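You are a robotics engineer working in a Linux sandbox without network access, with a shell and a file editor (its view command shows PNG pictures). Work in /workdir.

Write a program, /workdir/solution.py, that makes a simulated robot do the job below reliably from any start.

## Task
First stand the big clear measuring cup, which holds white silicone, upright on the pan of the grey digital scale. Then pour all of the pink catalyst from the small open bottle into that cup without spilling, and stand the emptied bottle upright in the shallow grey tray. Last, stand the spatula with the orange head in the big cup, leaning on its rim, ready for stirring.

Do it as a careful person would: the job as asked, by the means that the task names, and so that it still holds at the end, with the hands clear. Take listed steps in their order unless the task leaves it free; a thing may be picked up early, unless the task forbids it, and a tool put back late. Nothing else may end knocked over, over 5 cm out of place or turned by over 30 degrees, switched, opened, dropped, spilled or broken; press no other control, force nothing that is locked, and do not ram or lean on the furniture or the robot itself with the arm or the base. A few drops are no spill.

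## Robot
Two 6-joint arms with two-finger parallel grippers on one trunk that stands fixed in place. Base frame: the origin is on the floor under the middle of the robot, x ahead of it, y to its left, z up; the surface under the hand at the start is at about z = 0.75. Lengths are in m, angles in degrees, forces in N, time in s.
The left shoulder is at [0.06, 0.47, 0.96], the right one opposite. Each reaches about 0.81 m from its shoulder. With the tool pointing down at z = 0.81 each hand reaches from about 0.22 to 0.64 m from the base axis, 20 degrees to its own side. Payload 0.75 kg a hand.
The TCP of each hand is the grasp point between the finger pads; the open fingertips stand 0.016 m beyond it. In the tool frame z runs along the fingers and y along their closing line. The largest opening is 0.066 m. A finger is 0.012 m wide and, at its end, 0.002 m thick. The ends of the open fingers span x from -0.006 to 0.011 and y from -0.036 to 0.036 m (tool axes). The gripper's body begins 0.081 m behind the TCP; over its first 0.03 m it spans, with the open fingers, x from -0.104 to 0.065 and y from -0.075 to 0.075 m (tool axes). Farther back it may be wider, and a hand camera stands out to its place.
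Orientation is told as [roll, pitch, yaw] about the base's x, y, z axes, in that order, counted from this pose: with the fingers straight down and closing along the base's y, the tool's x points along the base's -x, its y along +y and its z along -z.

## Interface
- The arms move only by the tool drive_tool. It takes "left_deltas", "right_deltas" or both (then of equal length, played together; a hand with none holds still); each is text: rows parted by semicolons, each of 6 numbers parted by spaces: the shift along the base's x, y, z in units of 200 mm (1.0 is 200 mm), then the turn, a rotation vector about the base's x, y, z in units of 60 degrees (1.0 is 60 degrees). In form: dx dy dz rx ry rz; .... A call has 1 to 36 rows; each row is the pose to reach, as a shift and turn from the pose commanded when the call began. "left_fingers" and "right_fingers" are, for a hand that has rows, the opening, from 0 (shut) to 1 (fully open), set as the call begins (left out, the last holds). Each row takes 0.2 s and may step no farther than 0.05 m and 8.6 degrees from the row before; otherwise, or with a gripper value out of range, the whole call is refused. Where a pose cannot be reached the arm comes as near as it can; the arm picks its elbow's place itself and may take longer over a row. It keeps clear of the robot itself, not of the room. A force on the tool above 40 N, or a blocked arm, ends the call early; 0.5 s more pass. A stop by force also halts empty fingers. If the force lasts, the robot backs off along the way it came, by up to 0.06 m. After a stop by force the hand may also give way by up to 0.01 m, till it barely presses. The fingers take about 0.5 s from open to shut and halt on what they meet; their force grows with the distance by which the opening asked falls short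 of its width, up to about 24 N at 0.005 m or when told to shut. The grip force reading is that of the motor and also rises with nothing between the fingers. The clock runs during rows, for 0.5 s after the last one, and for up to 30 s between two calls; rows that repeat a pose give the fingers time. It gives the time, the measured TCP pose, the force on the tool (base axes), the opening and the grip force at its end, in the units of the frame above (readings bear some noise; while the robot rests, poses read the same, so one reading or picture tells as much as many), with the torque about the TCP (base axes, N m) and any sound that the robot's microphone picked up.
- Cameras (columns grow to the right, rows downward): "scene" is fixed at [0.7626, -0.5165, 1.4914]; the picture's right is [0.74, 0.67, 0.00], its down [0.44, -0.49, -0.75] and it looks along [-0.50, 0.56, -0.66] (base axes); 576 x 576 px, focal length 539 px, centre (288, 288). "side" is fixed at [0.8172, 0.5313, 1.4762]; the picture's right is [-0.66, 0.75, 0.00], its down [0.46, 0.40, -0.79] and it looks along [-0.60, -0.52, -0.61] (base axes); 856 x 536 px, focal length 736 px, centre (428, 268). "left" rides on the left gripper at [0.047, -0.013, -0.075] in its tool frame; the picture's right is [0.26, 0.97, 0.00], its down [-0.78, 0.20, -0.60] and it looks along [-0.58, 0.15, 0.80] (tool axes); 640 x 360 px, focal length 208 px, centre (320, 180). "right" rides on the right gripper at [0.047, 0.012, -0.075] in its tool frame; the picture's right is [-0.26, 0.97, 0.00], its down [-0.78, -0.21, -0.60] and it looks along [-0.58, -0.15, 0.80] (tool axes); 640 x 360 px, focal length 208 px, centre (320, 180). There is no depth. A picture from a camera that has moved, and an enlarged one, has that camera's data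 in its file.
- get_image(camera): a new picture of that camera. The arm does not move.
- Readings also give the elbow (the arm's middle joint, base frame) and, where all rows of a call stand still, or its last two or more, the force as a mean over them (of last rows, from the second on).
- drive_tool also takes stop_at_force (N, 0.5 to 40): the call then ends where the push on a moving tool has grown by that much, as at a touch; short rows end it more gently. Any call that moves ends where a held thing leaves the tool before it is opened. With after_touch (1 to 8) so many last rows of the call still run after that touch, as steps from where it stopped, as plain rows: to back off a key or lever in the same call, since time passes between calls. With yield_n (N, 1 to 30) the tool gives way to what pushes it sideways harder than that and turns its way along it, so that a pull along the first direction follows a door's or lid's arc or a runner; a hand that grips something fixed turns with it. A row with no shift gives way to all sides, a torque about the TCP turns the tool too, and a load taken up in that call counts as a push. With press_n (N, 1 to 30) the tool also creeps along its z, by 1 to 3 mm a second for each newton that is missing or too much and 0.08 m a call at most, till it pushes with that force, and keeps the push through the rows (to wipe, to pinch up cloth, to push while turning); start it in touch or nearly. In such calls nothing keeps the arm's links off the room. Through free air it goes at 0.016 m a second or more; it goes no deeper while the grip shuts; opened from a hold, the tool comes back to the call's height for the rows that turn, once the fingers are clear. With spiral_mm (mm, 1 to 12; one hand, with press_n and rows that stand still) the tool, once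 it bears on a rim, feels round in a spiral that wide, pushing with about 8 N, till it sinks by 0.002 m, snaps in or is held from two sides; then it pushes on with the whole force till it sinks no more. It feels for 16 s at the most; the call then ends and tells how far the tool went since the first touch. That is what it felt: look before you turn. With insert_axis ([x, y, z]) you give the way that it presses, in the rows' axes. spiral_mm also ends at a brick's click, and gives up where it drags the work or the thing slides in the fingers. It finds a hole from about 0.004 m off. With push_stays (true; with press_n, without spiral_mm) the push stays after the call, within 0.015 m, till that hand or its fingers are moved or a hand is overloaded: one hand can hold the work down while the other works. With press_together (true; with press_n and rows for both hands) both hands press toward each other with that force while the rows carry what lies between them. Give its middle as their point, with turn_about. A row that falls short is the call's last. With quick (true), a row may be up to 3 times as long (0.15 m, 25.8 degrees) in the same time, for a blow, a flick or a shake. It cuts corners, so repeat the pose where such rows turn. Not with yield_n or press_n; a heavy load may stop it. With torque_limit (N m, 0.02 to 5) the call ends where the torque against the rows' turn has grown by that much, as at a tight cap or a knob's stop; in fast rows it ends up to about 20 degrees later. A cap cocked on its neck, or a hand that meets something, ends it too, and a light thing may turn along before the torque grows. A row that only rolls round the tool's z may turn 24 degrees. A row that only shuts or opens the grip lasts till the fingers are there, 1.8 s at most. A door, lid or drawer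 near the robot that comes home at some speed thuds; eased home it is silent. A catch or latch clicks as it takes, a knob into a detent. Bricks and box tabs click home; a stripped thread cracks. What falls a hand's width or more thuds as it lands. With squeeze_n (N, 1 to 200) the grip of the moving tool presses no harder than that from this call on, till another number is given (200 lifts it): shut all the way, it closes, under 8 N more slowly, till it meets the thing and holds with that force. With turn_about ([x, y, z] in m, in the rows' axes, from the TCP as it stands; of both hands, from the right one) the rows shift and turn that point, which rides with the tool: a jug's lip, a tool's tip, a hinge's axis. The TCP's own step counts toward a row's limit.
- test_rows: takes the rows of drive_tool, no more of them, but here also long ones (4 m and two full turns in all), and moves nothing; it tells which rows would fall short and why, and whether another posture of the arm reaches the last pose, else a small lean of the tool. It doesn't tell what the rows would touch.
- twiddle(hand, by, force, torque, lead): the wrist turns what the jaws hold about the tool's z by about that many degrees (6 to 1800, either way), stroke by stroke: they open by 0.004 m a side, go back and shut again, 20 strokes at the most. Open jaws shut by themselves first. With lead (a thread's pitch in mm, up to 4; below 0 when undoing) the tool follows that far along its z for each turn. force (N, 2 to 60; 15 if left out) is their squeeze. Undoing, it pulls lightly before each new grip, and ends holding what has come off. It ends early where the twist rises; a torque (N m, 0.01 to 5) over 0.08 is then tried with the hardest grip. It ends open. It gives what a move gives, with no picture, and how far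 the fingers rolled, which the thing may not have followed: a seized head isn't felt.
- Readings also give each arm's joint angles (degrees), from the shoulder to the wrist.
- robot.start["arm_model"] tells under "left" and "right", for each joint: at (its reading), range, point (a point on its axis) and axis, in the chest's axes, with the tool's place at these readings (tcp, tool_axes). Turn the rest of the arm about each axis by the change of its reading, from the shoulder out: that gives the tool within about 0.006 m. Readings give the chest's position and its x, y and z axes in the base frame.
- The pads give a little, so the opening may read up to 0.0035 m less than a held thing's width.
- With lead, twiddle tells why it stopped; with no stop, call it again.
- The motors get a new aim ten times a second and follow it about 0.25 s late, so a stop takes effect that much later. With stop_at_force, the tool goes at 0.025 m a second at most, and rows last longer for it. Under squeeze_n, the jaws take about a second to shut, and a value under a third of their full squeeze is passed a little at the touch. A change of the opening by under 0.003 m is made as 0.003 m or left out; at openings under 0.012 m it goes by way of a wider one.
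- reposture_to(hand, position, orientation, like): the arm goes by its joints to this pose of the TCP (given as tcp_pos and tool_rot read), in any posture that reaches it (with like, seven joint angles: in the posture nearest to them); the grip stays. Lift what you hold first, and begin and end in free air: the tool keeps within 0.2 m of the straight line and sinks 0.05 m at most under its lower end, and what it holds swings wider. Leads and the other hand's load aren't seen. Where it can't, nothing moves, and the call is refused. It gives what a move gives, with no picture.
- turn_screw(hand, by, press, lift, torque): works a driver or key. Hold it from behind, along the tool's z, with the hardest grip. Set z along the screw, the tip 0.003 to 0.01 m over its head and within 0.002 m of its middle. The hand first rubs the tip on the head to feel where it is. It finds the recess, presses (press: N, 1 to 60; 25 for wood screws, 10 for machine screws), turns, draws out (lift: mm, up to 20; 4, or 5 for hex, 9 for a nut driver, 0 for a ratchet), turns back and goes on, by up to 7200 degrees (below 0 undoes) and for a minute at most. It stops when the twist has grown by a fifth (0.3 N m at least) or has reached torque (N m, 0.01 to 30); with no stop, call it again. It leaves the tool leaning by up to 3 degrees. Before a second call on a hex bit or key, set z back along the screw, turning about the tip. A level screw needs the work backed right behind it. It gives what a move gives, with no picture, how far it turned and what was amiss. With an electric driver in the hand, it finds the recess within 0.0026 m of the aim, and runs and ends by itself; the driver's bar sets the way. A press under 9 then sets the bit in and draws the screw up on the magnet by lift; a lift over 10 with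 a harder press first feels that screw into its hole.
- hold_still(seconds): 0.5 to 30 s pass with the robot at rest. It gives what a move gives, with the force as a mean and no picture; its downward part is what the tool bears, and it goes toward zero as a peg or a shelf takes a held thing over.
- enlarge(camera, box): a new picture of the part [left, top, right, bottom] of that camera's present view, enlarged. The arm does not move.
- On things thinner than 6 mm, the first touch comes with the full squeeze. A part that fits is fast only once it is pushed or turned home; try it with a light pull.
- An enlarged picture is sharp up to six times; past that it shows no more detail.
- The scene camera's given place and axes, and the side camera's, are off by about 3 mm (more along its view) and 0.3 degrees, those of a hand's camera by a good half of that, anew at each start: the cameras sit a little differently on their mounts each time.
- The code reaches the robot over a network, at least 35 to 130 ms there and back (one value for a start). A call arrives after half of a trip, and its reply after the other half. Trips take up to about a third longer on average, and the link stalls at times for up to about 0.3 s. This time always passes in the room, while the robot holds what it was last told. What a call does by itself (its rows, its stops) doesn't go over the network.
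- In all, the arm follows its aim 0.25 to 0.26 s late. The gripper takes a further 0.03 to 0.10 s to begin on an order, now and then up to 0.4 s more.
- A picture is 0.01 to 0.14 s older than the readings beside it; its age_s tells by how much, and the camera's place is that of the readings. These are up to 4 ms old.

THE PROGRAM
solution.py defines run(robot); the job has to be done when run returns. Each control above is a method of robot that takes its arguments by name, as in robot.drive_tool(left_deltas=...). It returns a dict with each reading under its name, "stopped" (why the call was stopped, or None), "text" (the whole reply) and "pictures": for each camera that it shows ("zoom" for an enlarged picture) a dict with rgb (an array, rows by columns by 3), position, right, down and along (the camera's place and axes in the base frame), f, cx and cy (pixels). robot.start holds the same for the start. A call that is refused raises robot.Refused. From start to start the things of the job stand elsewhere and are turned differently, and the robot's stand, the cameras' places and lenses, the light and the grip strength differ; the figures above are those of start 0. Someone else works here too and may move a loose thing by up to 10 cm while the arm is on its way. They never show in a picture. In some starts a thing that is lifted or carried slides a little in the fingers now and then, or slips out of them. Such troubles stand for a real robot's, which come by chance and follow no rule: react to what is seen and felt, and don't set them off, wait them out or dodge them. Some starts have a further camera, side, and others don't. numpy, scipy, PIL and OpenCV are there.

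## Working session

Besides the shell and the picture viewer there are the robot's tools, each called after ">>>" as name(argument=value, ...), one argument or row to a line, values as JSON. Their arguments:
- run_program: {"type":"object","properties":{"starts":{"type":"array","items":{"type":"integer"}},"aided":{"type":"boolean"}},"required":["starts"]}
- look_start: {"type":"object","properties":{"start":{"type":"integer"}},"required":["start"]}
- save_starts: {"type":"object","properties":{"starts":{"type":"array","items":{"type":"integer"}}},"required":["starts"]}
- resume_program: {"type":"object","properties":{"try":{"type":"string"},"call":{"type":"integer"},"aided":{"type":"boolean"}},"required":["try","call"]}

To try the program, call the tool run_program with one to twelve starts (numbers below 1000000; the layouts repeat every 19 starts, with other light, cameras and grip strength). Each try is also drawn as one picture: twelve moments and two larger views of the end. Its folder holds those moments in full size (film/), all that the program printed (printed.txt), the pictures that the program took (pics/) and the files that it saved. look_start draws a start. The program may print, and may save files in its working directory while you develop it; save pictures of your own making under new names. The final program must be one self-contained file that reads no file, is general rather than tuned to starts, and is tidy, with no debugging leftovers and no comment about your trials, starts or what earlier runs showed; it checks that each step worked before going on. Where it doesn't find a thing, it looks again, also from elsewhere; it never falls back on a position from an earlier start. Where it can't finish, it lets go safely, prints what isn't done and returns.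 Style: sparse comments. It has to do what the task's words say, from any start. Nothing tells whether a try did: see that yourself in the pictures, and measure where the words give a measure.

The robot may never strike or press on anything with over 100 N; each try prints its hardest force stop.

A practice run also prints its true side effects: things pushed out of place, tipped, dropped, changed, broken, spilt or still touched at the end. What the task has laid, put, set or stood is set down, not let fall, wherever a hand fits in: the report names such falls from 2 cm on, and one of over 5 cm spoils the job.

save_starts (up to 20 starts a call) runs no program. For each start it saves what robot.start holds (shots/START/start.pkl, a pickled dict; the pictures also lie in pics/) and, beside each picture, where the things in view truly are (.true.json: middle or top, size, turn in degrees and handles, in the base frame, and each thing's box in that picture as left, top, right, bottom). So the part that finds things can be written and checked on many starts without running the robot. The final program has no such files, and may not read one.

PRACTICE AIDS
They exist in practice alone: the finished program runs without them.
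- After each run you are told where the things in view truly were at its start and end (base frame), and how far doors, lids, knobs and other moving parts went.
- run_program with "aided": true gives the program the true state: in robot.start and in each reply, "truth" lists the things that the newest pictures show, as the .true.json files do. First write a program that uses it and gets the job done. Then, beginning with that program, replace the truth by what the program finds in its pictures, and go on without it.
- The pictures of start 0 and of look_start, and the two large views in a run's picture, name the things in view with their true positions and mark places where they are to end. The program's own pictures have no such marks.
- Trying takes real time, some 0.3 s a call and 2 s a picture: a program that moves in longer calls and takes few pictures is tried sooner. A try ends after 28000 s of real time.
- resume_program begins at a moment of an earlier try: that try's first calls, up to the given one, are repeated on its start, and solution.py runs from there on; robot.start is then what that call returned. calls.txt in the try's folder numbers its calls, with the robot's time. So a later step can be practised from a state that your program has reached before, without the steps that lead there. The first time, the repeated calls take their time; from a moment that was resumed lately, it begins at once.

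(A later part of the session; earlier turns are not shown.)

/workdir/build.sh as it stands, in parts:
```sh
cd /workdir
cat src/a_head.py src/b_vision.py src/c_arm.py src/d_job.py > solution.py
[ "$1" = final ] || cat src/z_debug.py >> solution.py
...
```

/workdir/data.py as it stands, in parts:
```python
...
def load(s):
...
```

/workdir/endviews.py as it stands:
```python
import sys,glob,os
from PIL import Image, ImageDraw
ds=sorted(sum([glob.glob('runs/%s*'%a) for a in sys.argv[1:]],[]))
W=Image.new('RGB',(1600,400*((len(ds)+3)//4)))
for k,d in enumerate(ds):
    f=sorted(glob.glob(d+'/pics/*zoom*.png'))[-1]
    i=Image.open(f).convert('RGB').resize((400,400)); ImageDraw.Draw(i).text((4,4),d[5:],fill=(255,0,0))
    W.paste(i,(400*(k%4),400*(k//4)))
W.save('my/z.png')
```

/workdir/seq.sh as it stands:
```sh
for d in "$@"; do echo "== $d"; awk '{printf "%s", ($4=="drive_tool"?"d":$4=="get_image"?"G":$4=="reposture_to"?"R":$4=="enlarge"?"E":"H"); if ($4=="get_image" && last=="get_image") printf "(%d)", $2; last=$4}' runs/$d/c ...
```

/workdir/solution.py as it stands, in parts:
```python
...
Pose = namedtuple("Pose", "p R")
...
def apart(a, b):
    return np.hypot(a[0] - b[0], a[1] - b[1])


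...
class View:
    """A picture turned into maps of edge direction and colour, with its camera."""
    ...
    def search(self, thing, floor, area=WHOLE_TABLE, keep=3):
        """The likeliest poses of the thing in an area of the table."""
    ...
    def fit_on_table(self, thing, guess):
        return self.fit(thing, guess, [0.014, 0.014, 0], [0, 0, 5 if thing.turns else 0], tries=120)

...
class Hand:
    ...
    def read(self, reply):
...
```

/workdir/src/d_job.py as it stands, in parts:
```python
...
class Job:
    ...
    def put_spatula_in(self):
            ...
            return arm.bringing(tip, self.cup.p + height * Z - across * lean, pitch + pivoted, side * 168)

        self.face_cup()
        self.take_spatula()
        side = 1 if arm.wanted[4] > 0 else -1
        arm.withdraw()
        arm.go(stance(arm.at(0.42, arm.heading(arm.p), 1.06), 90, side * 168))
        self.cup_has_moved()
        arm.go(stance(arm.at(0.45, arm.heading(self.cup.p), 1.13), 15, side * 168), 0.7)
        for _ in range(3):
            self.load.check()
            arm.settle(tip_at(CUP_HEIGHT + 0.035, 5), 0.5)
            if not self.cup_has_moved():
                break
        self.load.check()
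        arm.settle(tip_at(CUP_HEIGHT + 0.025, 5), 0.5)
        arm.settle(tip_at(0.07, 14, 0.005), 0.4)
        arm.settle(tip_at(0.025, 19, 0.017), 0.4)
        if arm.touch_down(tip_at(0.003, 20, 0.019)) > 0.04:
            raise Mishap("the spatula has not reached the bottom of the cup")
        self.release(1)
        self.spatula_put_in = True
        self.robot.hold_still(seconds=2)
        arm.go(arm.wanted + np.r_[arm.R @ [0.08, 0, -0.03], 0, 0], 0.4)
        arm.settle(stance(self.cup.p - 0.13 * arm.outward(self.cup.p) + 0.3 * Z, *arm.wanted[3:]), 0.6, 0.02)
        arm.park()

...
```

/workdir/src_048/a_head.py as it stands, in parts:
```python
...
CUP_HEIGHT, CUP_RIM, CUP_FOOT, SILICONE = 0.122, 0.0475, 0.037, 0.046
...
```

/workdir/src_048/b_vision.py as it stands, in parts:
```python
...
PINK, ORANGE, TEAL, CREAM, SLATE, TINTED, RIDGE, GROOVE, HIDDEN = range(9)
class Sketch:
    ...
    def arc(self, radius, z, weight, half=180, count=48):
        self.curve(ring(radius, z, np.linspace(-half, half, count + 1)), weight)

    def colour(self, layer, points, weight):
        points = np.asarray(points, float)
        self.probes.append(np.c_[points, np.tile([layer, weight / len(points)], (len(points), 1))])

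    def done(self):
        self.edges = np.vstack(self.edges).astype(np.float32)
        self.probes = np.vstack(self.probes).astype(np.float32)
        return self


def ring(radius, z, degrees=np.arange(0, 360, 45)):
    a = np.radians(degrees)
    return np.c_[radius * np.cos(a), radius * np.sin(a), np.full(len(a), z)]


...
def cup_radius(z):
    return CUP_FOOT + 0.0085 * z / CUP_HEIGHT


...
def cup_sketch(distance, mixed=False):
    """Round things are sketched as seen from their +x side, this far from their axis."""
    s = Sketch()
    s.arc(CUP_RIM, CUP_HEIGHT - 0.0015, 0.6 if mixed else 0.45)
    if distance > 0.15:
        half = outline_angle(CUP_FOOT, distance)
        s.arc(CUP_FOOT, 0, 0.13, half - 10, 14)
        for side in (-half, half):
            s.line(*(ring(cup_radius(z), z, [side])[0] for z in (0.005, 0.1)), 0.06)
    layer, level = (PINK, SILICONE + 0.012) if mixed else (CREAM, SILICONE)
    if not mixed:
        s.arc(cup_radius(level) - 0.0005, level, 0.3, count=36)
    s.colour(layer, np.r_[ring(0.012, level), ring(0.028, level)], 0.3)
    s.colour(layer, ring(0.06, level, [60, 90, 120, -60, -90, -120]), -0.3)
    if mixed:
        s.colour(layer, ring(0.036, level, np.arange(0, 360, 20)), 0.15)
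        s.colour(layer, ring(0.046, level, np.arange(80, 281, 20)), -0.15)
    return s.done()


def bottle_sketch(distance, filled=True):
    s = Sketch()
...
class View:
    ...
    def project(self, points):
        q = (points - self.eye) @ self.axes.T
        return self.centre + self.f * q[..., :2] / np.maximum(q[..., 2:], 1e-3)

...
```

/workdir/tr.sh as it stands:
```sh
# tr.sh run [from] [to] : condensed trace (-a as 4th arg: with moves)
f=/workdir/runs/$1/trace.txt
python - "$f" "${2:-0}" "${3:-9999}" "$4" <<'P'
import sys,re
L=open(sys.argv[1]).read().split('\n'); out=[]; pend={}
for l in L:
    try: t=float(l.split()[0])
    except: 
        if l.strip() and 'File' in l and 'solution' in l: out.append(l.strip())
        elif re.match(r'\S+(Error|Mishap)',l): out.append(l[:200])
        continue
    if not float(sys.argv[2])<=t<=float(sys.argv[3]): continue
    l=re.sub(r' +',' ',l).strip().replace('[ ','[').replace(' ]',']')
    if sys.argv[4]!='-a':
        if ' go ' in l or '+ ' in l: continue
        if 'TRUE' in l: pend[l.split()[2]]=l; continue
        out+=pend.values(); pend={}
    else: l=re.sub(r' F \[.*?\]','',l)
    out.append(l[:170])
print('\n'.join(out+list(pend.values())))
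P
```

```bash
cd /workdir && cat runs/057_start139/pics/237_zoom.json | head -c 600; echo; cat > t_white.py <<'E'
import json, numpy as np
from PIL import Image
import solution as S
def pic(f):
    j=json.load(open(f[:-4]+'.json')); j=j.get('camera',j) if isinstance(j.get('camera',None),dict) else j
    j['rgb']=np.array(Image.open(f).convert('RGB')); return j
true=S.Pose(np.array([0.441,0.098,0.775]),np.eye(3))
d='runs/057_start139/pics/'
for n in ['233_zoom','234_zoom','237_zoom','238_zoom','250_zoom','251_zoom','254_zoom','255_zoom']:
    v=S.View(pic(d+n+'.png'))
    out=[]
    for th in (S.CUP,S.MIXTURE):
        p,s=v.fit_on_table(th,true); out.append('%s %.2f off %.0f mm'%(th.name,s,1000*S.apart(p.p,true.p)))
    print(n,out)
floor=lambda th,x,y: S.TABLE+S.PAN_HEIGHT*(np.maximum(abs(x-0.442),abs(y-0.1))<S.PAN_HALF)
for n in ['235_scene','236_side','252_scene','253_side']:
    v=S.View(pic(d+n+'.png'))
    for th in (S.CUP,S.MIXTURE):
        print(n,th.name,[(round(1000*S.apart(v.fit_on_table(th,g)[0].p,true.p)),round(float(v.fit_on_table(th,g)[1]),2)) for g in v.search(th,floor,true.p[:2,None]+[-0.11,0.11])])
E
python t_white.py; echo; sh seq.sh $(ls runs | grep -E '^0(4[0-9]|5[0-9])') 2>/dev/null | grep -B1 -E 'H.*GG\([0-9]+\)EEEE' | grep == | tr '\n' ' '; echo; ls runs | grep -cE '^0(4[0-9]|5[0-9])'
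```

```text
{"position": [0.7202, -0.5326, 1.5865], "right": [0.8055, 0.5926, 0.0], "down": [0.4456, -0.6056, -0.6593], "along": [-0.3908, 0.5311, -0.7518], "f": 2765.3, "cx": -138.9, "cy": 331.7, "age_s": 0.129}
233_zoom ['cup 0.48 off 6 mm', 'cup with catalyst 0.33 off 6 mm']
234_zoom ['cup 0.56 off 5 mm', 'cup with catalyst 0.33 off 6 mm']
237_zoom ['cup 0.47 off 6 mm', 'cup with catalyst 0.33 off 6 mm']
238_zoom ['cup 0.58 off 5 mm', 'cup with catalyst 0.33 off 7 mm']
250_zoom ['cup 0.46 off 6 mm', 'cup with catalyst 0.30 off 6 mm']
251_zoom ['cup 0.49 off 3 mm', 'cup with catalyst 0.37 off 9 mm']
254_zoom ['cup 0.46 off 6 mm', 'cup with catalyst 0.30 off 6 mm']
255_zoom ['cup 0.50 off 5 mm', 'cup with catalyst 0.38 off 9 mm']
235_scene cup [(9, 0.61), (70, 0.34), (70, 0.32)]
235_scene cup with catalyst [(4, 0.37), (70, 0.26), (119, 0.22)]
236_side cup [(11, 0.48), (56, 0.28), (101, 0.18)]
236_side cup with catalyst [(10, 0.37), (56, 0.24), (123, 0.2)]
252_scene cup [(9, 0.53), (68, 0.35), (91, 0.16)]
252_scene cup with catalyst [(4, 0.31), (69, 0.26), (117, 0.22)]
253_side cup [(11, 0.48), (60, 0.31), (97, 0.21)]
253_side cup with catalyst [(5, 0.34), (56, 0.25), (125, 0.18)]

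== 057_start139 
67
```

```bash
cd /workdir && cp solution.py old_solution.py && python - <<'E'
s=open('src/b_vision.py').read()
old=s[s.index("    layer, level = (PINK, SILICONE + 0.012)"):s.index("    return s.done()\n\n\ndef bottle_sketch")]
new='''    level = SILICONE + 0.012 * mixed
    if not mixed:
        s.arc(cup_radius(level) - 0.0005, level, 0.3, count=36)
    for layer in (CREAM, PINK) if mixed else (CREAM,):
        s.colour(layer, np.r_[ring(0.012, level), ring(0.028, level)], 0.3)
        s.colour(layer, ring(0.06, level, [60, 90, 120, -60, -90, -120]), -0.3)
        if mixed:
            s.colour(layer, ring(0.036, level, np.arange(0, 360, 20)), 0.15)
            s.colour(layer, ring(0.046, level, np.arange(80, 281, 20)), -0.15)
'''
open('src/b_vision.py','w').write(s.replace(old,new))
E
cat build.sh; cat src/a_head.py src/b_vision.py > new_vision.py
cat > t_white2.py <<'E'
import json, glob, sys, numpy as np
from PIL import Image
import old_solution as O, new_vision as N
def pic(f):
    j=json.load(open(f[:-4]+'.json')); j['rgb']=np.array(Image.open(f).convert('RGB')); return j
ends={138:(.492,.098),139:(.441,.098),140:(.391,.099),141:(.395,.047),142:(.393,.142),143:(.392,.092),144:(.394,.093),145:(.496,.095)}
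for st,(x,y) in ends.items():
    d='runs/057_start%d/pics/'%st
    true=O.Pose(np.array([x,y,.775]),np.eye(3))
    floor=lambda th,a,b: O.TABLE+O.PAN_HEIGHT*(np.maximum(abs(a-x),abs(b-y))<O.PAN_HALF)
    row=[]
    for f in sorted(glob.glob(d+'*zoom.png'))[-12:]:
        if int(f.split('/')[-1][:3])<205: continue
        p=pic(f); vo,vn=O.View(p),N.View(p)
        if np.linalg.norm(vo.project(true.p+[0,0,.07])-vo.size/2)>0.2*vo.size[0]: continue
        (po,so),(pn,sn)=vo.fit_on_table(O.MIXTURE,true),vn.fit_on_table(N.MIXTURE,true)
        row.append('%.2f>%.2f(%.0f>%.0f)'%(so,sn,1e3*O.apart(po.p,true.p),1e3*O.apart(pn.p,true.p)))
    print(st,' '.join(row))
    for f in [sorted(glob.glob(d+'*%s.png'%c))[-1:] for c in ('scene','side')]:
        for f in f:
            vn=N.View(pic(f))
            fits=[vn.fit_on_table(N.MIXTURE,g) for g in vn.search(N.MIXTURE,floor,keep=4)]
            print('    ',f[-13:],[(round(1e3*O.apart(p.p,true.p)),round(float(s),2)) for p,s in fits])
E
python t_white2.py
```

```text
cd /workdir
cat src/a_head.py src/b_vision.py src/c_arm.py src/d_job.py > solution.py
[ "$1" = final ] || cat src/z_debug.py >> solution.py
[ "$1" = noside ] && echo "_NO_SIDE = True" >> solution.py
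python -c "import ast;ast.parse(open('solution.py').read())"; wc -l solution.py
138 0.50>0.50(3>3) 0.50>0.50(3>3) 0.60>0.60(4>4) 0.55>0.54(4>4)
     209_scene.png [(2, 0.57), (51, 0.33), (260, 0.29), (431, 0.23)]
     /210_side.png [(2, 0.79), (129, 0.3), (115, 0.27), (222, 0.23)]
139 0.33>0.69(6>5) 0.33>0.73(7>6) 0.31>0.77(6>5) 0.30>0.67(6>5) 0.37>0.71(9>6) 0.30>0.65(6>5) 0.38>0.72(9>6) 0.42>0.96(3>5) 0.58>0.58(5>5) 0.55>0.55(5>5)
     252_scene.png [(4, 0.65), (252, 0.31), (464, 0.33), (524, 0.26)]
     /253_side.png [(5, 0.43), (359, 0.42), (287, 0.28), (531, 0.34)]
140 0.73>0.73(8>8) 0.64>0.64(8>8) 0.66>0.66(8>8) 0.74>0.74(8>8)
     227_scene.png [(8, 0.84), (602, 0.35), (25, 0.69), (416, 0.2)]
     /228_side.png [(11, 0.79), (55, 0.74), (437, 0.46), (502, 0.33)]
141 0.70>0.70(7>7) 0.73>0.72(7>7) 0.67>0.65(7>7) 0.72>0.71(7>7)
     201_scene.png [(8, 0.83), (70, 0.39), (102, 0.23), (539, 0.18)]
     /202_side.png [(4, 0.84), (484, 0.54), (254, 0.4), (526, 0.39)]
142 0.66>0.65(3>3) 0.65>0.63(3>3) 0.66>0.66(3>3) 0.70>0.70(3>3)
     203_scene.png [(4, 0.76), (186, 0.39), (656, 0.28), (292, 0.23)]
     /204_side.png [(2, 0.83), (643, 0.26), (420, 0.2), (373, 0.21)]
143 0.76>0.76(5>5) 0.65>0.65(5>5) 0.73>0.73(6>6) 0.76>0.76(5>5)
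     202_scene.png [(6, 0.79), (62, 0.46), (458, 0.45), (290, 0.4)]
     /203_side.png [(2, 0.8), (2, 0.8), (240, 0.22), (646, 0.21)]
144 0.58>0.58(5>5) 0.62>0.62(5>5) 0.67>0.66(5>5) 0.72>0.72(5>5)
     210_scene.png [(5, 0.78), (75, 0.38), (94, 0.26), (5, 0.77)]
     /211_side.png [(436, 0.46), (511, 0.37), (462, 0.3), (283, 0.33)]
145 0.57>0.57(8>7) 0.55>0.55(8>8) 0.57>0.57(8>8) 0.51>0.51(7>7)
     205_scene.png [(8, 0.64), (262, 0.24), (130, 0.21), (459, 0.3)]
     /206_side.png [(3, 0.81), (60, 0.37), (694, 0.31), (125, 0.29)]
```

```bash
cd /workdir && cat > t_white3.py <<'E'
import json, glob, numpy as np
from PIL import Image
import old_solution as O, new_vision as N
def pic(f):
    j=json.load(open(f[:-4]+'.json')); j['rgb']=np.array(Image.open(f).convert('RGB')); return j
ends={138:(.492,.098),139:(.441,.098),140:(.391,.099),141:(.395,.047),142:(.393,.142),143:(.392,.092),144:(.394,.093),145:(.496,.095)}
for st,(x,y) in ends.items():
    d='runs/057_start%d/pics/'%st
    true=O.Pose(np.array([x,y,.775]),np.eye(3))
    floor=lambda th,a,b: O.TABLE+O.PAN_HEIGHT*(np.maximum(abs(a-x),abs(b-y))<O.PAN_HALF)
    for c in ('scene','side'):
        f=sorted(glob.glob(d+'*%s.png'%c))[-1]
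        for M in (O,N):
            v=M.View(pic(f))
            fits=[v.fit_on_table(M.MIXTURE,g) for g in v.search(M.MIXTURE,floor,true.p[:2,None]+[-0.11,0.11])]
            print(st,c,M.__name__[:3],[(round(1e3*O.apart(p.p,true.p)),round(float(s),2)) for p,s in fits],end='   |   ')
        print()
E
python t_white3.py
python - <<'E'
s=open('/workdir/src/d_job.py').read()
a="1.13), 15, side * 168), 0.7)"; b="+ 0.3 * Z, *arm.wanted[3:]), 0.6, 0.02)"
assert s.count(a)==1 and s.count(b)==1
s=s.replace(a,"1.13), 5, side * 168), 0.7)").replace(b,"+ 0.3 * Z, 35, side * 168), 0.6, 0.02)")
open('/workdir/src/d_job.py','w').write(s)
E
sh build.sh; diff src_048/d_job.py src/d_job.py; diff src_048/b_vision.py src/b_vision.py; diff src_048/c_arm.py src/c_arm.py
```

```text
138 scene old [(2, 0.57), (67, 0.29), (119, 0.21)]   |   138 scene new [(2, 0.57), (67, 0.29), (119, 0.21)]   |   
138 side old [(2, 0.79), (78, 0.32), (115, 0.27)]   |   138 side new [(2, 0.79), (78, 0.32), (115, 0.27)]   |   
139 scene old [(4, 0.31), (69, 0.26), (117, 0.22)]   |   139 scene new [(4, 0.65), (117, 0.22), (113, 0.18)]   |   
139 side old [(5, 0.34), (56, 0.25), (125, 0.18)]   |   139 side new [(5, 0.43), (55, 0.24), (125, 0.18)]   |   
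140 scene old [(8, 0.84), (25, 0.69), (141, 0.19)]   |   140 scene new [(8, 0.84), (25, 0.69), (141, 0.19)]   |   
140 side old [(11, 0.79), (55, 0.74), (79, 0.39)]   |   140 side new [(11, 0.79), (55, 0.74), (79, 0.39)]   |   
141 scene old [(8, 0.83), (70, 0.39), (102, 0.23)]   |   141 scene new [(8, 0.83), (70, 0.39), (101, 0.23)]   |   
141 side old [(4, 0.84), (61, 0.34), (105, 0.2)]   |   141 side new [(4, 0.84), (61, 0.34), (105, 0.2)]   |   
142 scene old [(4, 0.77), (58, 0.34), (102, 0.15)]   |   142 scene new [(4, 0.76), (58, 0.34), (102, 0.15)]   |   
142 side old [(2, 0.83), (103, 0.17), (126, 0.17)]   |   142 side new [(2, 0.83), (103, 0.17), (126, 0.17)]   |   
143 scene old [(6, 0.79), (62, 0.46), (116, 0.25)]   |   143 scene new [(6, 0.79), (62, 0.46), (116, 0.25)]   |   
143 side old [(2, 0.81), (2, 0.81), (97, 0.12)]   |   143 side new [(2, 0.8), (2, 0.8), (97, 0.12)]   |   
144 scene old [(5, 0.78), (75, 0.38), (5, 0.78)]   |   144 scene new [(5, 0.78), (75, 0.38), (94, 0.26)]   |   
144 side old [(48, 0.2), (13, 0.2), (155, 0.13)]   |   144 side new [(48, 0.2), (13, 0.2), (155, 0.13)]   |   
145 scene old [(8, 0.64), (130, 0.21), (118, 0.17)]   |   145 scene new [(8, 0.64), (130, 0.21), (118, 0.17)]   |   
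145 side old [(3, 0.81), (60, 0.37), (3, 0.8)]   |   145 side new [(3, 0.81), (60, 0.37), (3, 0.8)]   |   
1193 solution.py
348c348
<         arm.go(stance(arm.at(0.45, arm.heading(self.cup.p), 1.13), 15, side * 168), 0.7)
---
>         arm.go(stance(arm.at(0.45, arm.heading(self.cup.p), 1.13), 5, side * 168), 0.7)
364c364
<         arm.settle(stance(self.cup.p - 0.13 * arm.outward(self.cup.p) + 0.3 * Z, *arm.wanted[3:]), 0.6, 0.02)
---
>         arm.settle(stance(self.cup.p - 0.13 * arm.outward(self.cup.p) + 0.3 * Z, 35, side * 168), 0.6, 0.02)
72c72
<     layer, level = (PINK, SILICONE + 0.012) if mixed else (CREAM, SILICONE)
---
>     level = SILICONE + 0.012 * mixed
75,79c75,80
<     s.colour(layer, np.r_[ring(0.012, level), ring(0.028, level)], 0.3)
<     s.colour(layer, ring(0.06, level, [60, 90, 120, -60, -90, -120]), -0.3)
<     if mixed:
<         s.colour(layer, ring(0.036, level, np.arange(0, 360, 20)), 0.15)
<         s.colour(layer, ring(0.046, level, np.arange(80, 281, 20)), -0.15)
---
>     for layer in (CREAM, PINK) if mixed else (CREAM,):
>         s.colour(layer, np.r_[ring(0.012, level), ring(0.028, level)], 0.3)
>         s.colour(layer, ring(0.06, level, [60, 90, 120, -60, -90, -120]), -0.3)
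>         if mixed:
>             s.colour(layer, ring(0.036, level, np.arange(0, 360, 20)), 0.15)
>             s.colour(layer, ring(0.046, level, np.arange(80, 281, 20)), -0.15)
```

>>> run_program(
  starts=[136,139,140,134],
)

```text
start 136: the program ran to its end; ended at 365 s after 269 calls; force stops 0; side effects: none; picture: runs/058_start136/film.png
truly, at the start (base frame, m): big measuring cup middle [0.283, 0.321, 0.811], turned -17.0 degrees; scale pan top [0.342, 0.05, 0.775], turned -88.0 degrees; catalyst bottle middle [0.47, -0.04, 0.804], turned -135.0 degrees; drying tray middle [0.298, -0.126, 0.761], turned -1.0 degrees; mixing spatula middle [0.361, -0.346, 0.754], turned 65.0 degrees; scale tare key middle [0.251, 0.003, 0.772], slid to -0.0 (shut 0.0, open 0.002); scale power key middle [0.251, 0.097, 0.772], slid to -0.0 (shut 0.0, open 0.002); digital scale middle [0.32, 0.05, 0.762], turned -90.0 degrees; silicone can cap middle [0.56, -0.286, 0.92], turned -82.0 degrees
truly, at the end (base frame, m): big measuring cup middle [0.342, 0.045, 0.836], turned -29.0 degrees; scale pan top [0.342, 0.05, 0.775], turned -88.0 degrees; catalyst bottle middle [0.293, -0.145, 0.808], turned -123.0 degrees; drying tray middle [0.3, -0.123, 0.761], turned -1.0 degrees; mixing spatula middle [0.366, 0.056, 0.875], turned -149.0 degrees; silicone can cap middle [0.56, -0.286, 0.92], turned -82.0 degrees; can of silicone middle [0.565, -0.318, 0.843], turned -82.0 degrees; small measuring cup middle [0.53, -0.475, 0.788], turned -70.0 degrees; hot glue stick middle [0.23, -0.625, 0.755], turned -15.0 degrees; used stick with cured rubber on it middle [0.35, -0.65, 0.751], turned -78.0 degrees; hot glue stick middle [0.22, -0.655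, 0.755], turned -2.0 degrees; microfibre cloth middle [0.515, 0.568, 0.761], its own corners [[0.439, 0.651, 0.753], [0.436, 0.641, 0.759], [0.423, 0.636, 0.762], [0.445, 0.652, 0.77]], 27% lying open; wooden mixing stick middle [0.634, -0.485, 0.827], turned -164.0 degrees; wooden mixing stick middle [0.651, -0.449, 0.827], turned 102.0 degrees; notebook middle [0.265, 0.735, 0.756], turned 7.0 degrees
truly, parts that move: scale tare key slides from 0 (shut) to 2 (open) mm: -0 at the start, -0 to -0 on the way, -0 at the end; scale power key slides from 0 (shut) to 2 (open) mm: -0 at the start, -0 to -0 on the way, -0 at the end
t 364.0 real 970 pics 83 done 4 ['260.5 MISHAP stopped in row 6 (right hand): the held thing l']

start 139: the program ran to its end; ended at 330 s after 239 calls; force stops 0; side effects: none; picture: runs/058_start139/film.png
truly, at the start (base frame, m): big measuring cup middle [0.443, 0.26, 0.811], turned 70.0 degrees; scale pan top [0.442, 0.1, 0.775], turned -88.0 degrees; catalyst bottle middle [0.454, -0.047, 0.804], turned -75.0 degrees; drying tray middle [0.308, -0.079, 0.761], turned 175.0 degrees; mixing spatula middle [0.416, -0.306, 0.754], turned -7.0 degrees; scale power key middle [0.351, 0.147, 0.772], slid to -0.0 (shut 0.0, open 0.002); scale tare key middle [0.351, 0.053, 0.772], slid to -0.0 (shut 0.0, open 0.002); digital scale middle [0.42, 0.1, 0.762], turned -90.0 degrees
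truly, at the end (base frame, m): big measuring cup middle [0.443, 0.099, 0.836], turned 69.0 degrees; scale pan top [0.442, 0.1, 0.775], turned -88.0 degrees; catalyst bottle middle [0.31, -0.076, 0.808], turned -64.0 degrees; drying tray middle [0.309, -0.078, 0.761], turned 175.0 degrees; mixing spatula middle [0.446, 0.125, 0.874], turned -97.0 degrees; hot glue stick middle [0.33, -0.575, 0.755], turned -15.0 degrees; hot glue stick middle [0.32, -0.605, 0.755], turned -2.0 degrees; used stick with cured rubber on it middle [0.45, -0.6, 0.751], turned -78.0 degrees; scale power key middle [0.351, 0.147, 0.772], slid to -0.0 (shut 0.0, open 0.002); silicone can cap middle [0.66, -0.236, 0.92], turned -82.0 degrees; small measuring cup middle [0.63, -0.425, 0.788], turned -70.0 degrees
truly, parts that move: scale power key slides from 0 (shut) to 2 (open) mm: -0 at the start, -0 to -0 on the way, -0 at the end; scale tare key slides from 0 (shut) to 2 (open) mm: -0 at the start, -0 to -0 on the way, -0 at the end
t 329.0 real 873 pics 72 done 4 []

start 140: the program ran to its end; ended at 392 s after 303 calls; force stops 0; side effects: catalyst bottle tipped; spilled 39 ml or g; something was spilt; picture: runs/058_start140/film.png
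truly, at the start (base frame, m): big measuring cup middle [0.404, 0.28, 0.811], turned -14.0 degrees; scale pan top [0.392, 0.1, 0.775], turned -88.0 degrees; catalyst bottle middle [0.495, -0.13, 0.804], turned -125.0 degrees; drying tray middle [0.335, -0.109, 0.761], turned -42.0 degrees; mixing spatula middle [0.433, -0.356, 0.754], turned -115.0 degrees; scale power key middle [0.301, 0.147, 0.772], slid to -0.0 (shut 0.0, open 0.002); scale tare key middle [0.301, 0.053, 0.772], slid to -0.0 (shut 0.0, open 0.002); digital scale middle [0.37, 0.1, 0.762], turned -90.0 degrees; silicone can cap middle [0.61, -0.236, 0.92], turned -82.0 degrees
truly, at the end (base frame, m): big measuring cup middle [0.391, 0.098, 0.836], turned -20.0 degrees; scale pan top [0.392, 0.1, 0.775], turned -88.0 degrees; catalyst bottle middle [0.475, -0.186, 0.772], turned 156.0 degrees; drying tray middle [0.303, -0.202, 0.761], turned -56.0 degrees; mixing spatula middle [0.433, -0.356, 0.754], turned -115.0 degrees; hot glue stick middle [0.28, -0.575, 0.755], turned -15.0 degrees; hot glue stick middle [0.27, -0.605, 0.755], turned -2.0 degrees; used stick with cured rubber on it middle [0.4, -0.6, 0.751], turned -78.0 degrees; silicone can cap middle [0.61, -0.236, 0.92], turned -82.0 degrees; small measuring cup middle [0.58, -0.425, 0.788], turned -70.0 degrees; scale power key middle [0.301, 0.147, 0.772], slid to -0.0 (shut 0.0, open 0.002); can of silicone middle [0.615, -0.268, 0.843], turned -82.0 degrees; glue gun trigger middle [0.31, -0.747, 0.766], turned to -0.0 degrees (shut 0.0, open 20.0)
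truly, parts that move: scale power key slides from 0 (shut) to 2 (open) mm: -0 at the start, -0 to -0 on the way, -0 at the end; scale tare key slides from 0 (shut) to 2 (open) mm: -0 at the start, -0 to -0 on the way, -0 at the end; glue gun trigger turns from 0 (shut) to 20 (open) degrees: -0 at the start, -0 to -0 on the way, -0 at the end; degasser pump key slides from 0 (shut) to 2 (open) mm: -0 at the start, -0 to -0 on the way, -0 at the end; degasser door turns from 0 (shut) to 105 (open) degrees: 0 at the start, 0 to 0 on the way, 0 at the end
Not done: pour catalyst into cup, stand bottle in tray, stand spatula in cup (the bottle is not where it was)
t 392.1 real 1047 pics 166 done 1 ['123.5 MISHAP stopped in row 8 (right hand): the held thing l', '189.9 bottle is not where it was', '256.9 bottle is not where it was', '322.7 bottle is not where it was', '384.6 bottle is not where it was']

start 134: the program ran to its end; ended at 334 s after 241 calls; force stops 0; side effects: none; picture: runs/058_start134/film.png
truly, at the start (base frame, m): big measuring cup middle [0.449, 0.359, 0.811], turned 70.0 degrees; scale pan top [0.392, 0.1, 0.775], turned -88.0 degrees; catalyst bottle middle [0.414, -0.042, 0.804], turned 171.0 degrees; drying tray middle [0.29, -0.08, 0.761], turned -90.0 degrees; mixing spatula middle [0.314, -0.274, 0.754], turned -136.0 degrees; scale power key middle [0.301, 0.147, 0.772], slid to -0.0 (shut 0.0, open 0.002); digital scale middle [0.37, 0.1, 0.762], turned -90.0 degrees; scale tare key middle [0.301, 0.053, 0.772], slid to -0.0 (shut 0.0, open 0.002); hot glue stick middle [0.28, -0.575, 0.755], turned -15.0 degrees; hot glue stick middle [0.27, -0.605, 0.755], turned -2.0 degrees; used stick with cured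 rubber on it middle [0.4, -0.6, 0.751], turned -78.0 degrees
truly, at the end (base frame, m): big measuring cup middle [0.391, 0.088, 0.836], turned 44.0 degrees; scale pan top [0.392, 0.1, 0.775], turned -88.0 degrees; catalyst bottle middle [0.298, -0.076, 0.808], turned 180.0 degrees; drying tray middle [0.291, -0.078, 0.761], turned -90.0 degrees; mixing spatula middle [0.391, 0.114, 0.874], turned -91.0 degrees; hot glue stick middle [0.28, -0.575, 0.755], turned -15.0 degrees; hot glue stick middle [0.27, -0.605, 0.755], turned -2.0 degrees; used stick with cured rubber on it middle [0.4, -0.6, 0.751], turned -78.0 degrees; silicone can cap middle [0.61, -0.236, 0.92], turned -82.0 degrees; small measuring cup middle [0.58, -0.425, 0.788], turned -70.0 degrees; scale power key middle [0.301, 0.147, 0.772], slid to -0.0 (shut 0.0, open 0.002); can of silicone middle [0.615, -0.268, 0.843], turned -82.0 degrees; glue gun trigger middle [0.31, -0.747, 0.766], turned to -0.0 degrees (shut 0.0, open 20.0)
truly, parts that move: scale power key slides from 0 (shut) to 2 (open) mm: -0 at the start, -0 to -0 on the way, -0 at the end; scale tare key slides from 0 (shut) to 2 (open) mm: -0 at the start, -0 to -0 on the way, -0 at the end; glue gun trigger turns from 0 (shut) to 20 (open) degrees: -0 at the start, -0 to -0 on the way, -0 at the end
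t 333.4 real 889 pics 72 done 4 []
```

```bash
cd /workdir && sh tr.sh 058_start140 100 140 -a | cut -c1-220; ls runs/058_start140/pics | grep png | sed -n 36,62p | tr '\n' ' '
```

```text
101.8 go r [0.413 -0.188 1.06 36. 0.] err [6.3 7.4 -19.5] off [0. 0. 3. 0. 0.] w 0.066 q [39 -9 0 117 0 20 0] #82
104.1 cross r dt 0.9 dc [-1. -1. -30. -1. 1.] dp [-3. 1. -30.] w 0.066 q [38 -2 0 131 -3 -4 5]
105.7 go r [0.413 -0.188 0.835 36. 0.] err [-10.2 1.1 11.7] off [-6. -7. 22. -3. 4.] w 0.066 q [39 15 0 137 0 -29 4] #85
106.7 go r [0.413 -0.188 0.835 36. 0.] err [-3.5 -2.3 -3.] off [4. -9. 11. -2. 3.] w 0.066 q [38 18 0 136 0 -29 3] #86
106.7 fit 34 right bottle 1.10 seen 0.98 [0.497 -0.128 0.75] up [0.5 -1.1] yaw -0
106.7 learn right [0.6 1.4 -0.5 -2.9 0.4 -1.6] [1.8 2.7 -0.6 -0.1 1.6 1.2]
106.7 fit 34 right bottle 1.11 seen 0.98 [0.494 -0.125 0.75] up [0.4 -0.8] yaw 0
106.7 sight bottle [0.494 -0.126 0.75]
108.9 go r [0.454 -0.158 0.82 36. 0.] err [-5.3 -1.1 -3.8] off [4. -9. 11. -2. 3.] w 0.066 q [37 26 0 125 0 -26 3] #88
109.9 go r [0.454 -0.158 0.82 36. 0.] err [0.1 -0.5 -2.2] off [9. -7. 15. -2. 3.] w 0.066 q [37 26 0 124 0 -25 3] #89
109.9 fit 35 right bottle 1.20 seen 0.99 [0.491 -0.125 0.748] up [0.7 -1.5] yaw 0
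109.9 sight bottle [0.492 -0.127 0.748]
112.7 go r [0.498 -0.122 0.8 36. 0.] err [0.9 -1.2 -3.7] off [9. -7. 15. -2. 3.] w 0.066 q [37 36 0 110 1 -20 2] #91
113.8 go r [0.498 -0.122 0.8 36. 0.] err [-1. 0.6 -4.4] off [8. -6. 18. -2. 4.] w 0.066 q [37 36 0 110 -1 -20 4] #92
114.8 go r [0.498 -0.122 0.8 36. 0.] err [-0.4 0.4 -4.] off [9. -7. 23. -3. 4.] w 0.066 q [37 36 0 110 0 -20 4] #93
115.7 go r [0.498 -0.122 0.8 36. 0.] err [0.3 -0.6 -4.1] off [10. -7. 27. -3. 4.] w 0.066 q [37 36 0 110 0 -20 4] #94
115.7 fit 36 right empty bottle 1.04 seen 0.91 [0.489 -0.125 0.746] up [0.4 -1.7] yaw 0
115.7 sight empty bottle [0.489 -0.127 0.745]
118.1 fingers right 0 0.0406
118.1 fit 37 right empty bottle 0.97 seen 0.92 [0.041 0.003 0.026] up [-45.7 -0.9] yaw -127
118.1 held empty bottle [-2.4 2.6 4.2] turn [-0.3 -1.1 0.9]
120.2 go r [0.498 -0.122 0.824 36. 0.] err [-0.3 -0.9 -12.1] off [10. -7. 27. -3. 4.] w 0.0406 q [37 33 0 110 0 -17 4] #98
120.2 fit 38 right empty bottle 0.98 seen 0.93 [0.041 0.003 0.026] up [-45.4 -1.1] yaw -127
123.5 !! drive_tool stopped in row 8 (right hand): the held thing left the tool; the commanded pose is now the measured one {}
123.5 MISHAP stopped in row 8 (right hand): the held thing left the tool; the commanded pose is now the measured one
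125.3 fingers right 1 0.066
126.3 go r [0.499 -0.133 0.91 35.444 3.591] err [-1.9 -2. -12.6] off [2. -9. 11. 0. 0.] w 0.066 q [37 20 0 110 0 -4 4] #102
128.1 cross r dt 1.0 dc [0. 0. 17. 2. 0.] dp [-1. -2. 5.] w 0.066 q [37 18 0 108 -1 3 5]
129.9 go r [0.499 -0.133 1.06 35.444 3.591] err [4.7 -2. -28.8] off [2. -9. 11. 0. 0.] w 0.066 q [37 9 0 97 1 23 3] #105
132.0 go r [0.296 -0.428 1.08 90. 0.] err [10. -2.5 -6.] off [0. 0. 3. 0. 0.] w 0.066 q [10 -21 0 108 0 94 0] #106
133.4 fingers right 1 0.066
134.8 fingers right 1 0.066
134.8 fit 41 side+ bottle 0.29 seen 0.72 [0.717 -0.379 0.75] up [0. 0.] yaw 0
134.8 fit 42 scene+ bottle 0.31 seen 1.00 [0.61 -0.22 0.75] up [0. 0.] yaw 0
134.8 fit 43 side+ bottle 0.19 seen 1.00 [0.639 -0.187 0.75] up [0. 0.] yaw 0
134.8 find bottle None
134.8 fit 46 side+ bottle 0.29 seen 0.72 [0.717 -0.379 0.75] up [0. 0.] yaw 0
134.8 fit 47 scene+ bottle 0.30 seen 1.00 [0.61 -0.22 0.75] up [0. 0.] yaw 0
134.8 fit 48 side+ bottle 0.19 seen 1.00 [0.639 -0.187 0.75] up [0. 0.] yaw 0
134.8 find bottle None
134.8 fit 49 scene+ bottle 0.38 seen 0.60 [0.373 -0.528 0.75] up [0. 0.] yaw 0
134.8 fit 49 scene+ bottle 0.30 seen 0.83 [0.367 -0.448 0.75] up [0. 0.] yaw 0
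134.8 fit 49 scene+ bottle 0.25 seen 0.21 [0.269 -0.608 0.75] up [0. 0.] yaw 0
134.8 fit 50 scene+ bottle 0.29 seen 1.00 [0.402 0.12 0.775] up [0. 0.] yaw 0
134.8 fit 50 scene+ bottle 0.32 seen 1.00 [0.433 0.182 0.775] up [0. 0.] yaw 0
134.8 fit 50 scene+ bottle 0.27 seen 1.00 [0.373 0.12 0.775] up [0. 0.] yaw 0
134.8 fit 51 scene+ bottle 0.26 seen 1.00 [0.368 -0.463 0.75] up [0. 0.] yaw 0
134.8 fit 51 scene+ bottle 0.21 seen 1.00 [0.374 -0.528 0.75] up [0. 0.] yaw 0
134.8 fit 51 scene+ bottle 0.15 seen 1.00 [0.372 -0.343 0.75] up [0. 0.] yaw 0
134.8 fit 52 scene+ bottle 0.37 seen 0.87 [0.589 -0.216 0.75] up [0. 0.] yaw 0
134.8 fit 52 scene+ bottle 0.32 seen 1.00 [0.428 0.181 0.775] up [0. 0.] yaw 0
134.8 fit 52 scene+ bottle 0.31 seen 1.00 [0.403 0.116 0.775] up [0. 0.] yaw 0
134.8 fit 53 scene+ bottle 0.35 seen 1.00 [0.582 -0.224 0.75] up [0. 0.] yaw 0
134.8 fit 53 scene+ bottle 0.39 seen 0.45 [0.707 -0.387 0.75] up [0. 0.] yaw 0
134.8 fit 53 scene+ bottle 0.45 seen 0.68 [0.679 -0.514 0.75] up [0. 0.] yaw 0
134.8 fit 54 scene+ bottle 0.48 seen 0.73 [0.608 -0.213 0.75] up [0. 0.] yaw 0
134.8 fit 54 scene+ bottle 0.49 seen 0.70 [0.582 -0.22 0.75] up [0. 0.] yaw 0
134.8 fit 54 scene+ bottle 0.30 seen 1.00 [0.402 0.12 0.775] up [0. 0.] yaw 0
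134.8 fit 55 scene+ bottle 0.35 seen 1.00 [0.59 -0.219 0.75] up [0. 0.] yaw 0
134.8 fit 55 scene+ bottle 0.34 seen 1.00 [0.677 -0.516 0.75] up [0. 0.] yaw 0
134.8 fit 55 scene+ bottle 0.40 seen 0.45 [0.707 -0.388 0.75] up [0. 0.] yaw 0
134.8 fit 56 scene+ bottle 0.36 seen 1.00 [0.583 -0.223 0.75] up [0. 0.] yaw 0
134.8 fit 56 scene+ bottle 0.35 seen 1.00 [0.434 0.182 0.775] up [0. 0.] yaw 0
134.8 fit 56 scene+ bottle 0.31 seen 1.00 [0.403 0.116 0.775] up [0. 0.] yaw 0
134.8 fit 57 side+ bottle 0.45 seen 0.97 [0.468 -0.172 0.75] up [0. 0.] yaw 0
134.8 fit 57 side+ bottle 0.38 seen 0.94 [0.483 -0.207 0.75] up [0. 0.] yaw 0
134.8 fit 57 side+ bottle 0.30 seen 0.87 [0.445 0.044 0.75] up [0. 0.] yaw 0
134.8 fit 58 side+ bottle 0.38 seen 1.00 [0.505 0.561 0.75] up [0. 0.] yaw 0
134.8 fit 58 side+ bottle 0.27 seen 0.96 [0.451 0.049 0.775] up [0. 0.] yaw 0
134.8 fit 58 side+ bottle 0.28 seen 0.83 [0.305 0.036 0.75] up [0. 0.] yaw 0
134.8 fit 59 side+ bottle 0.49 seen 1.00 [0.47 -0.175 0.75] up [0. 0.] yaw 0
134.8 fit 59 side+ bottle 0.39 seen 1.00 [0.483 -0.208 0.75] up [0. 0.] yaw 0
134.8 fit 59 side+ bottle 0.48 seen 0.20 [0.609 -0.309 0.75] up [0. 0.] yaw 0
134.8 fit 60 side+ bottle 0.37 seen 1.00 [0.505 0.561 0.75] up [0. 0.] yaw 0
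134.8 fit 60 side+ bottle 0.20 seen 1.00 [0.326 0.249 0.75] up [0. 0.] yaw 0
134.8 fit 60 side+ bottle 0.18 seen 1.00 [0.35 0.182 0.75] up [0. 0.] yaw 0
134.8 fit 61 side+ bottle 0.48 seen 0.98 [0.469 -0.174 0.75] up [0. 0.] yaw 0
134.8 fit 61 side+ bottle 0.39 seen 0.97 [0.484 -0.209 0.75] up [0. 0.] yaw 0
134.8 fit 61 side+ bottle 0.28 seen 0.97 [0.45 0.048 0.775] up [0. 0.] yaw 0
134.8 fit 62 side+ bottle 0.37 seen 0.84 [0.621 0.563 0.75] up [0. 0.] yaw 0
134.8 fit 62 side+ bottle 0.49 seen 0.75 [0.505 0.559 0.75] up [0. 0.] yaw 0
134.8 fit 62 side+ bottle 0.29 seen 0.98 [0.45 0.049 0.775] up [0. 0.] yaw 0
134.8 fit 63 side+ bottle 0.49 seen 1.00 [0.469 -0.173 0.75] up [0. 0.] yaw 0
134.8 fit 63 side+ bottle 0.39 seen 1.00 [0.487 -0.209 0.75] up [0. 0.] yaw 0
134.8 fit 63 side+ bottle 0.36 seen 0.85 [0.391 -0.567 0.75] up [0. 0.] yaw 0
134.8 fit 64 side+ bottle 0.37 seen 1.00 [0.505 0.562 0.75] up [0. 0.] yaw 0
134.8 fit 64 side+ bottle 0.29 seen 1.00 [0.621 0.562 0.75] up [0. 0.] yaw 0
134.8 fit 64 side+ bottle 0.23 seen 1.00 [0.703 0.249 0.75] up [0. 0.] yaw 0
134.8 comb bottle None
093_side.png 094_zoom.png 102_right.png 106_right.png 112_right.png 114_right.png 116_right.png 128_scene.png 129_side.png 130_zoom.png 131_zoom.png 132_zoom.png 133_scene.png 134_side.png 135_zoom.png 136_zoom.png 137_zoom.png 138_zoom.png 139_zoom.png 140_zoom.png 142_zoom.png 143_zoom.png 144_zoom.png 145_zoom.png 146_zoom.png 147_zoom.png 148_zoom.png 
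```

View /workdir/runs/058_start140/film.png

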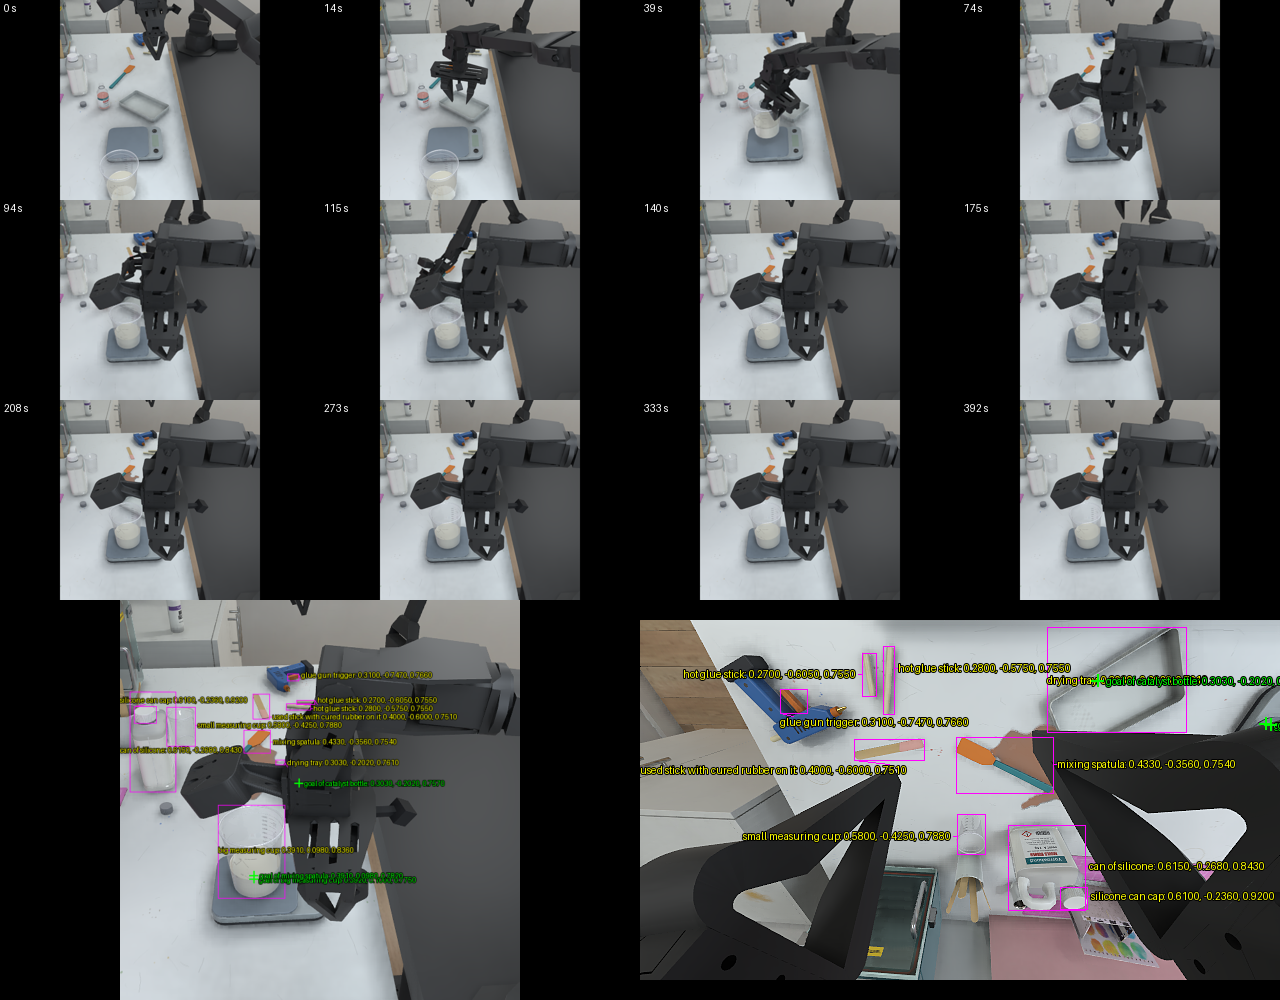

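```bash
cd /workdir && sh seq.sh 058_start134 058_start136 058_start139; for s in 134 136 139; do echo "== $s"; grep -c "blocked" runs/058_start$s/trace.txt; done; sh tr.sh 058_start136 300 365 | cut -c1-170 | grep -v " fit " | head -60; grep "cup with catalyst" runs/058_start139/trace.txt | cut -c1-120 | tail -8; python endviews.py 058
```

```text
== 058_start134
RRdGG(4)EERdGG(13)G(13)EEdRddGdGdGdGddGdGEddGG(41)ddddddddddddddddGdREEGG(66)EEdGG(71)EERdRdGG(87)G(87)EEdRdRdGdGG(99)EEdRdRddGddGdGdGddGdRdGEdRddGdddEGddddddddHGddddddGdRdEGdRdddEGddddddddddddddGddRdREdGG(238)EERdGddddGdddddddddddddGdGdGddddEdRdGddddEGddddddddddddddddddddHdRddREE
== 058_start136
RdRdGG(7)EERdGG(15)G(15)EEdRdGddGdGdGdGdGEddGG(42)dddddddddddddddddGdREEGG(67)EEdGG(72)EERdRddGG(88)G(88)EEdRdRdGdGG(99)EEdRdRddGddGdGdGddGdRdGEdRddGddEGddddddddHGddddddGdRdEGdRdddEGdddddddddddddGddRdREdGG(233)EERdGddGdddddddddGdGdGddddRdGG(268)EERdGdGdGdGddddddddddGdGdGdddEdRdGddEGdddddddddddddddddddddddHdRddREE
== 058_start139
RRdGG(5)EERdGG(13)G(14)EEdRddGdGdGdGddGdGEdddGG(40)dddddddddddddddddGdREEGG(65)EEdGG(69)EERdRdGG(84)G(84)EEdRdRdGdGG(95)EEdRdRddGddGdGdGddGdRdGEdRddGdddEGddddddddHGddddddGdRdEGdRdddEGdddddddddddddddGddRdREdGG(234)EERdGddGddddddddddGdGdGddddEdRdGddddEGddddddddddddddddddddHdRddREE
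== 134
0
== 136
0
== 139
0
307.1 still cup with catalyst True
316.3 cross r dt 0.9 dc [-5. 4. 2. -4. 0.] dp [-5. 4. 2.] w 0.0133 q [57 -16 0 126 -1 -3 -166]
323.7 still cup with catalyst True
323.7 held spatula [-10.7 -0.5 1.8] turn [-0.9 1.7 0.5]
349.3 touch right -9.3
351.1 fingers right 1 0.0655
356.6 cross r dt 0.9 dc [2. -1. 9. 3. 0.] dp [5. -1. 9.] w 0.0655 q [57 24 0 93 -2 3 -164]
364.0 still cup with catalyst True
364.0 DONE stand_spatula_in_cup
 272.8     fit 67 scene+ cup with catalyst 0.54 seen 0.93 [0.438 0.099 0.777] up [0. 0.] yaw 0
 272.8   still cup with catalyst True
 292.0     fit 69 scene+ cup with catalyst 0.51 seen 0.92 [0.438 0.098 0.777] up [0. 0.] yaw 0
 292.0   still cup with catalyst True
 329.0     fit 71 scene+ cup with catalyst 0.60 seen 1.00 [0.438 0.098 0.777] up [0. 0.] yaw 0
 329.0   still cup with catalyst True
 329.0     fit 72 scene+ cup with catalyst 0.58 seen 1.00 [0.438 0.099 0.777] up [0. 0.] yaw 0
```

View /workdir/my/z.png

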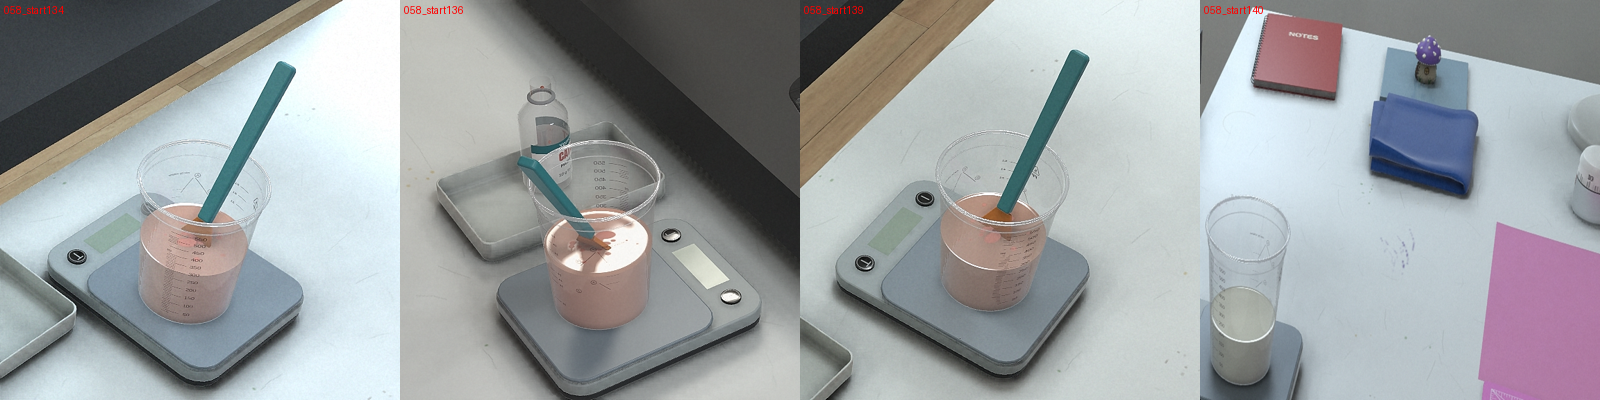

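```bash
cd /workdir && sh build.sh final && md5sum solution.py && mkdir -p src_059 && cp src/a_head.py src/b_vision.py src/c_arm.py src/d_job.py src/z_debug.py src_059/ && cp solution.py src_059/solution_final.py && grep -nE "open\(|truth|print\(|import " solution.py; awk 'length>120' solution.py | wc -l; df -h /workdir | tail -1
```

```text
1114 solution.py
b56ca766665dbe899f42c03e3bd1ba5a  solution.py
2:from collections import namedtuple
3:from copy import copy
4:from functools import partial
5:from itertools import groupby
7:import cv2
8:import numpy as np
9:from scipy import ndimage
10:from scipy.spatial.transform import Rotation
1083:            print("Not done: the cup has not stayed on the pan")
1114:        print("Not done:", ", ".join(step.__name__.replace("_", " ") for step in job.to_do), f"({mishaps[-1]})")
0
/dev/vda        252G  7.5G   74G  10% /
```

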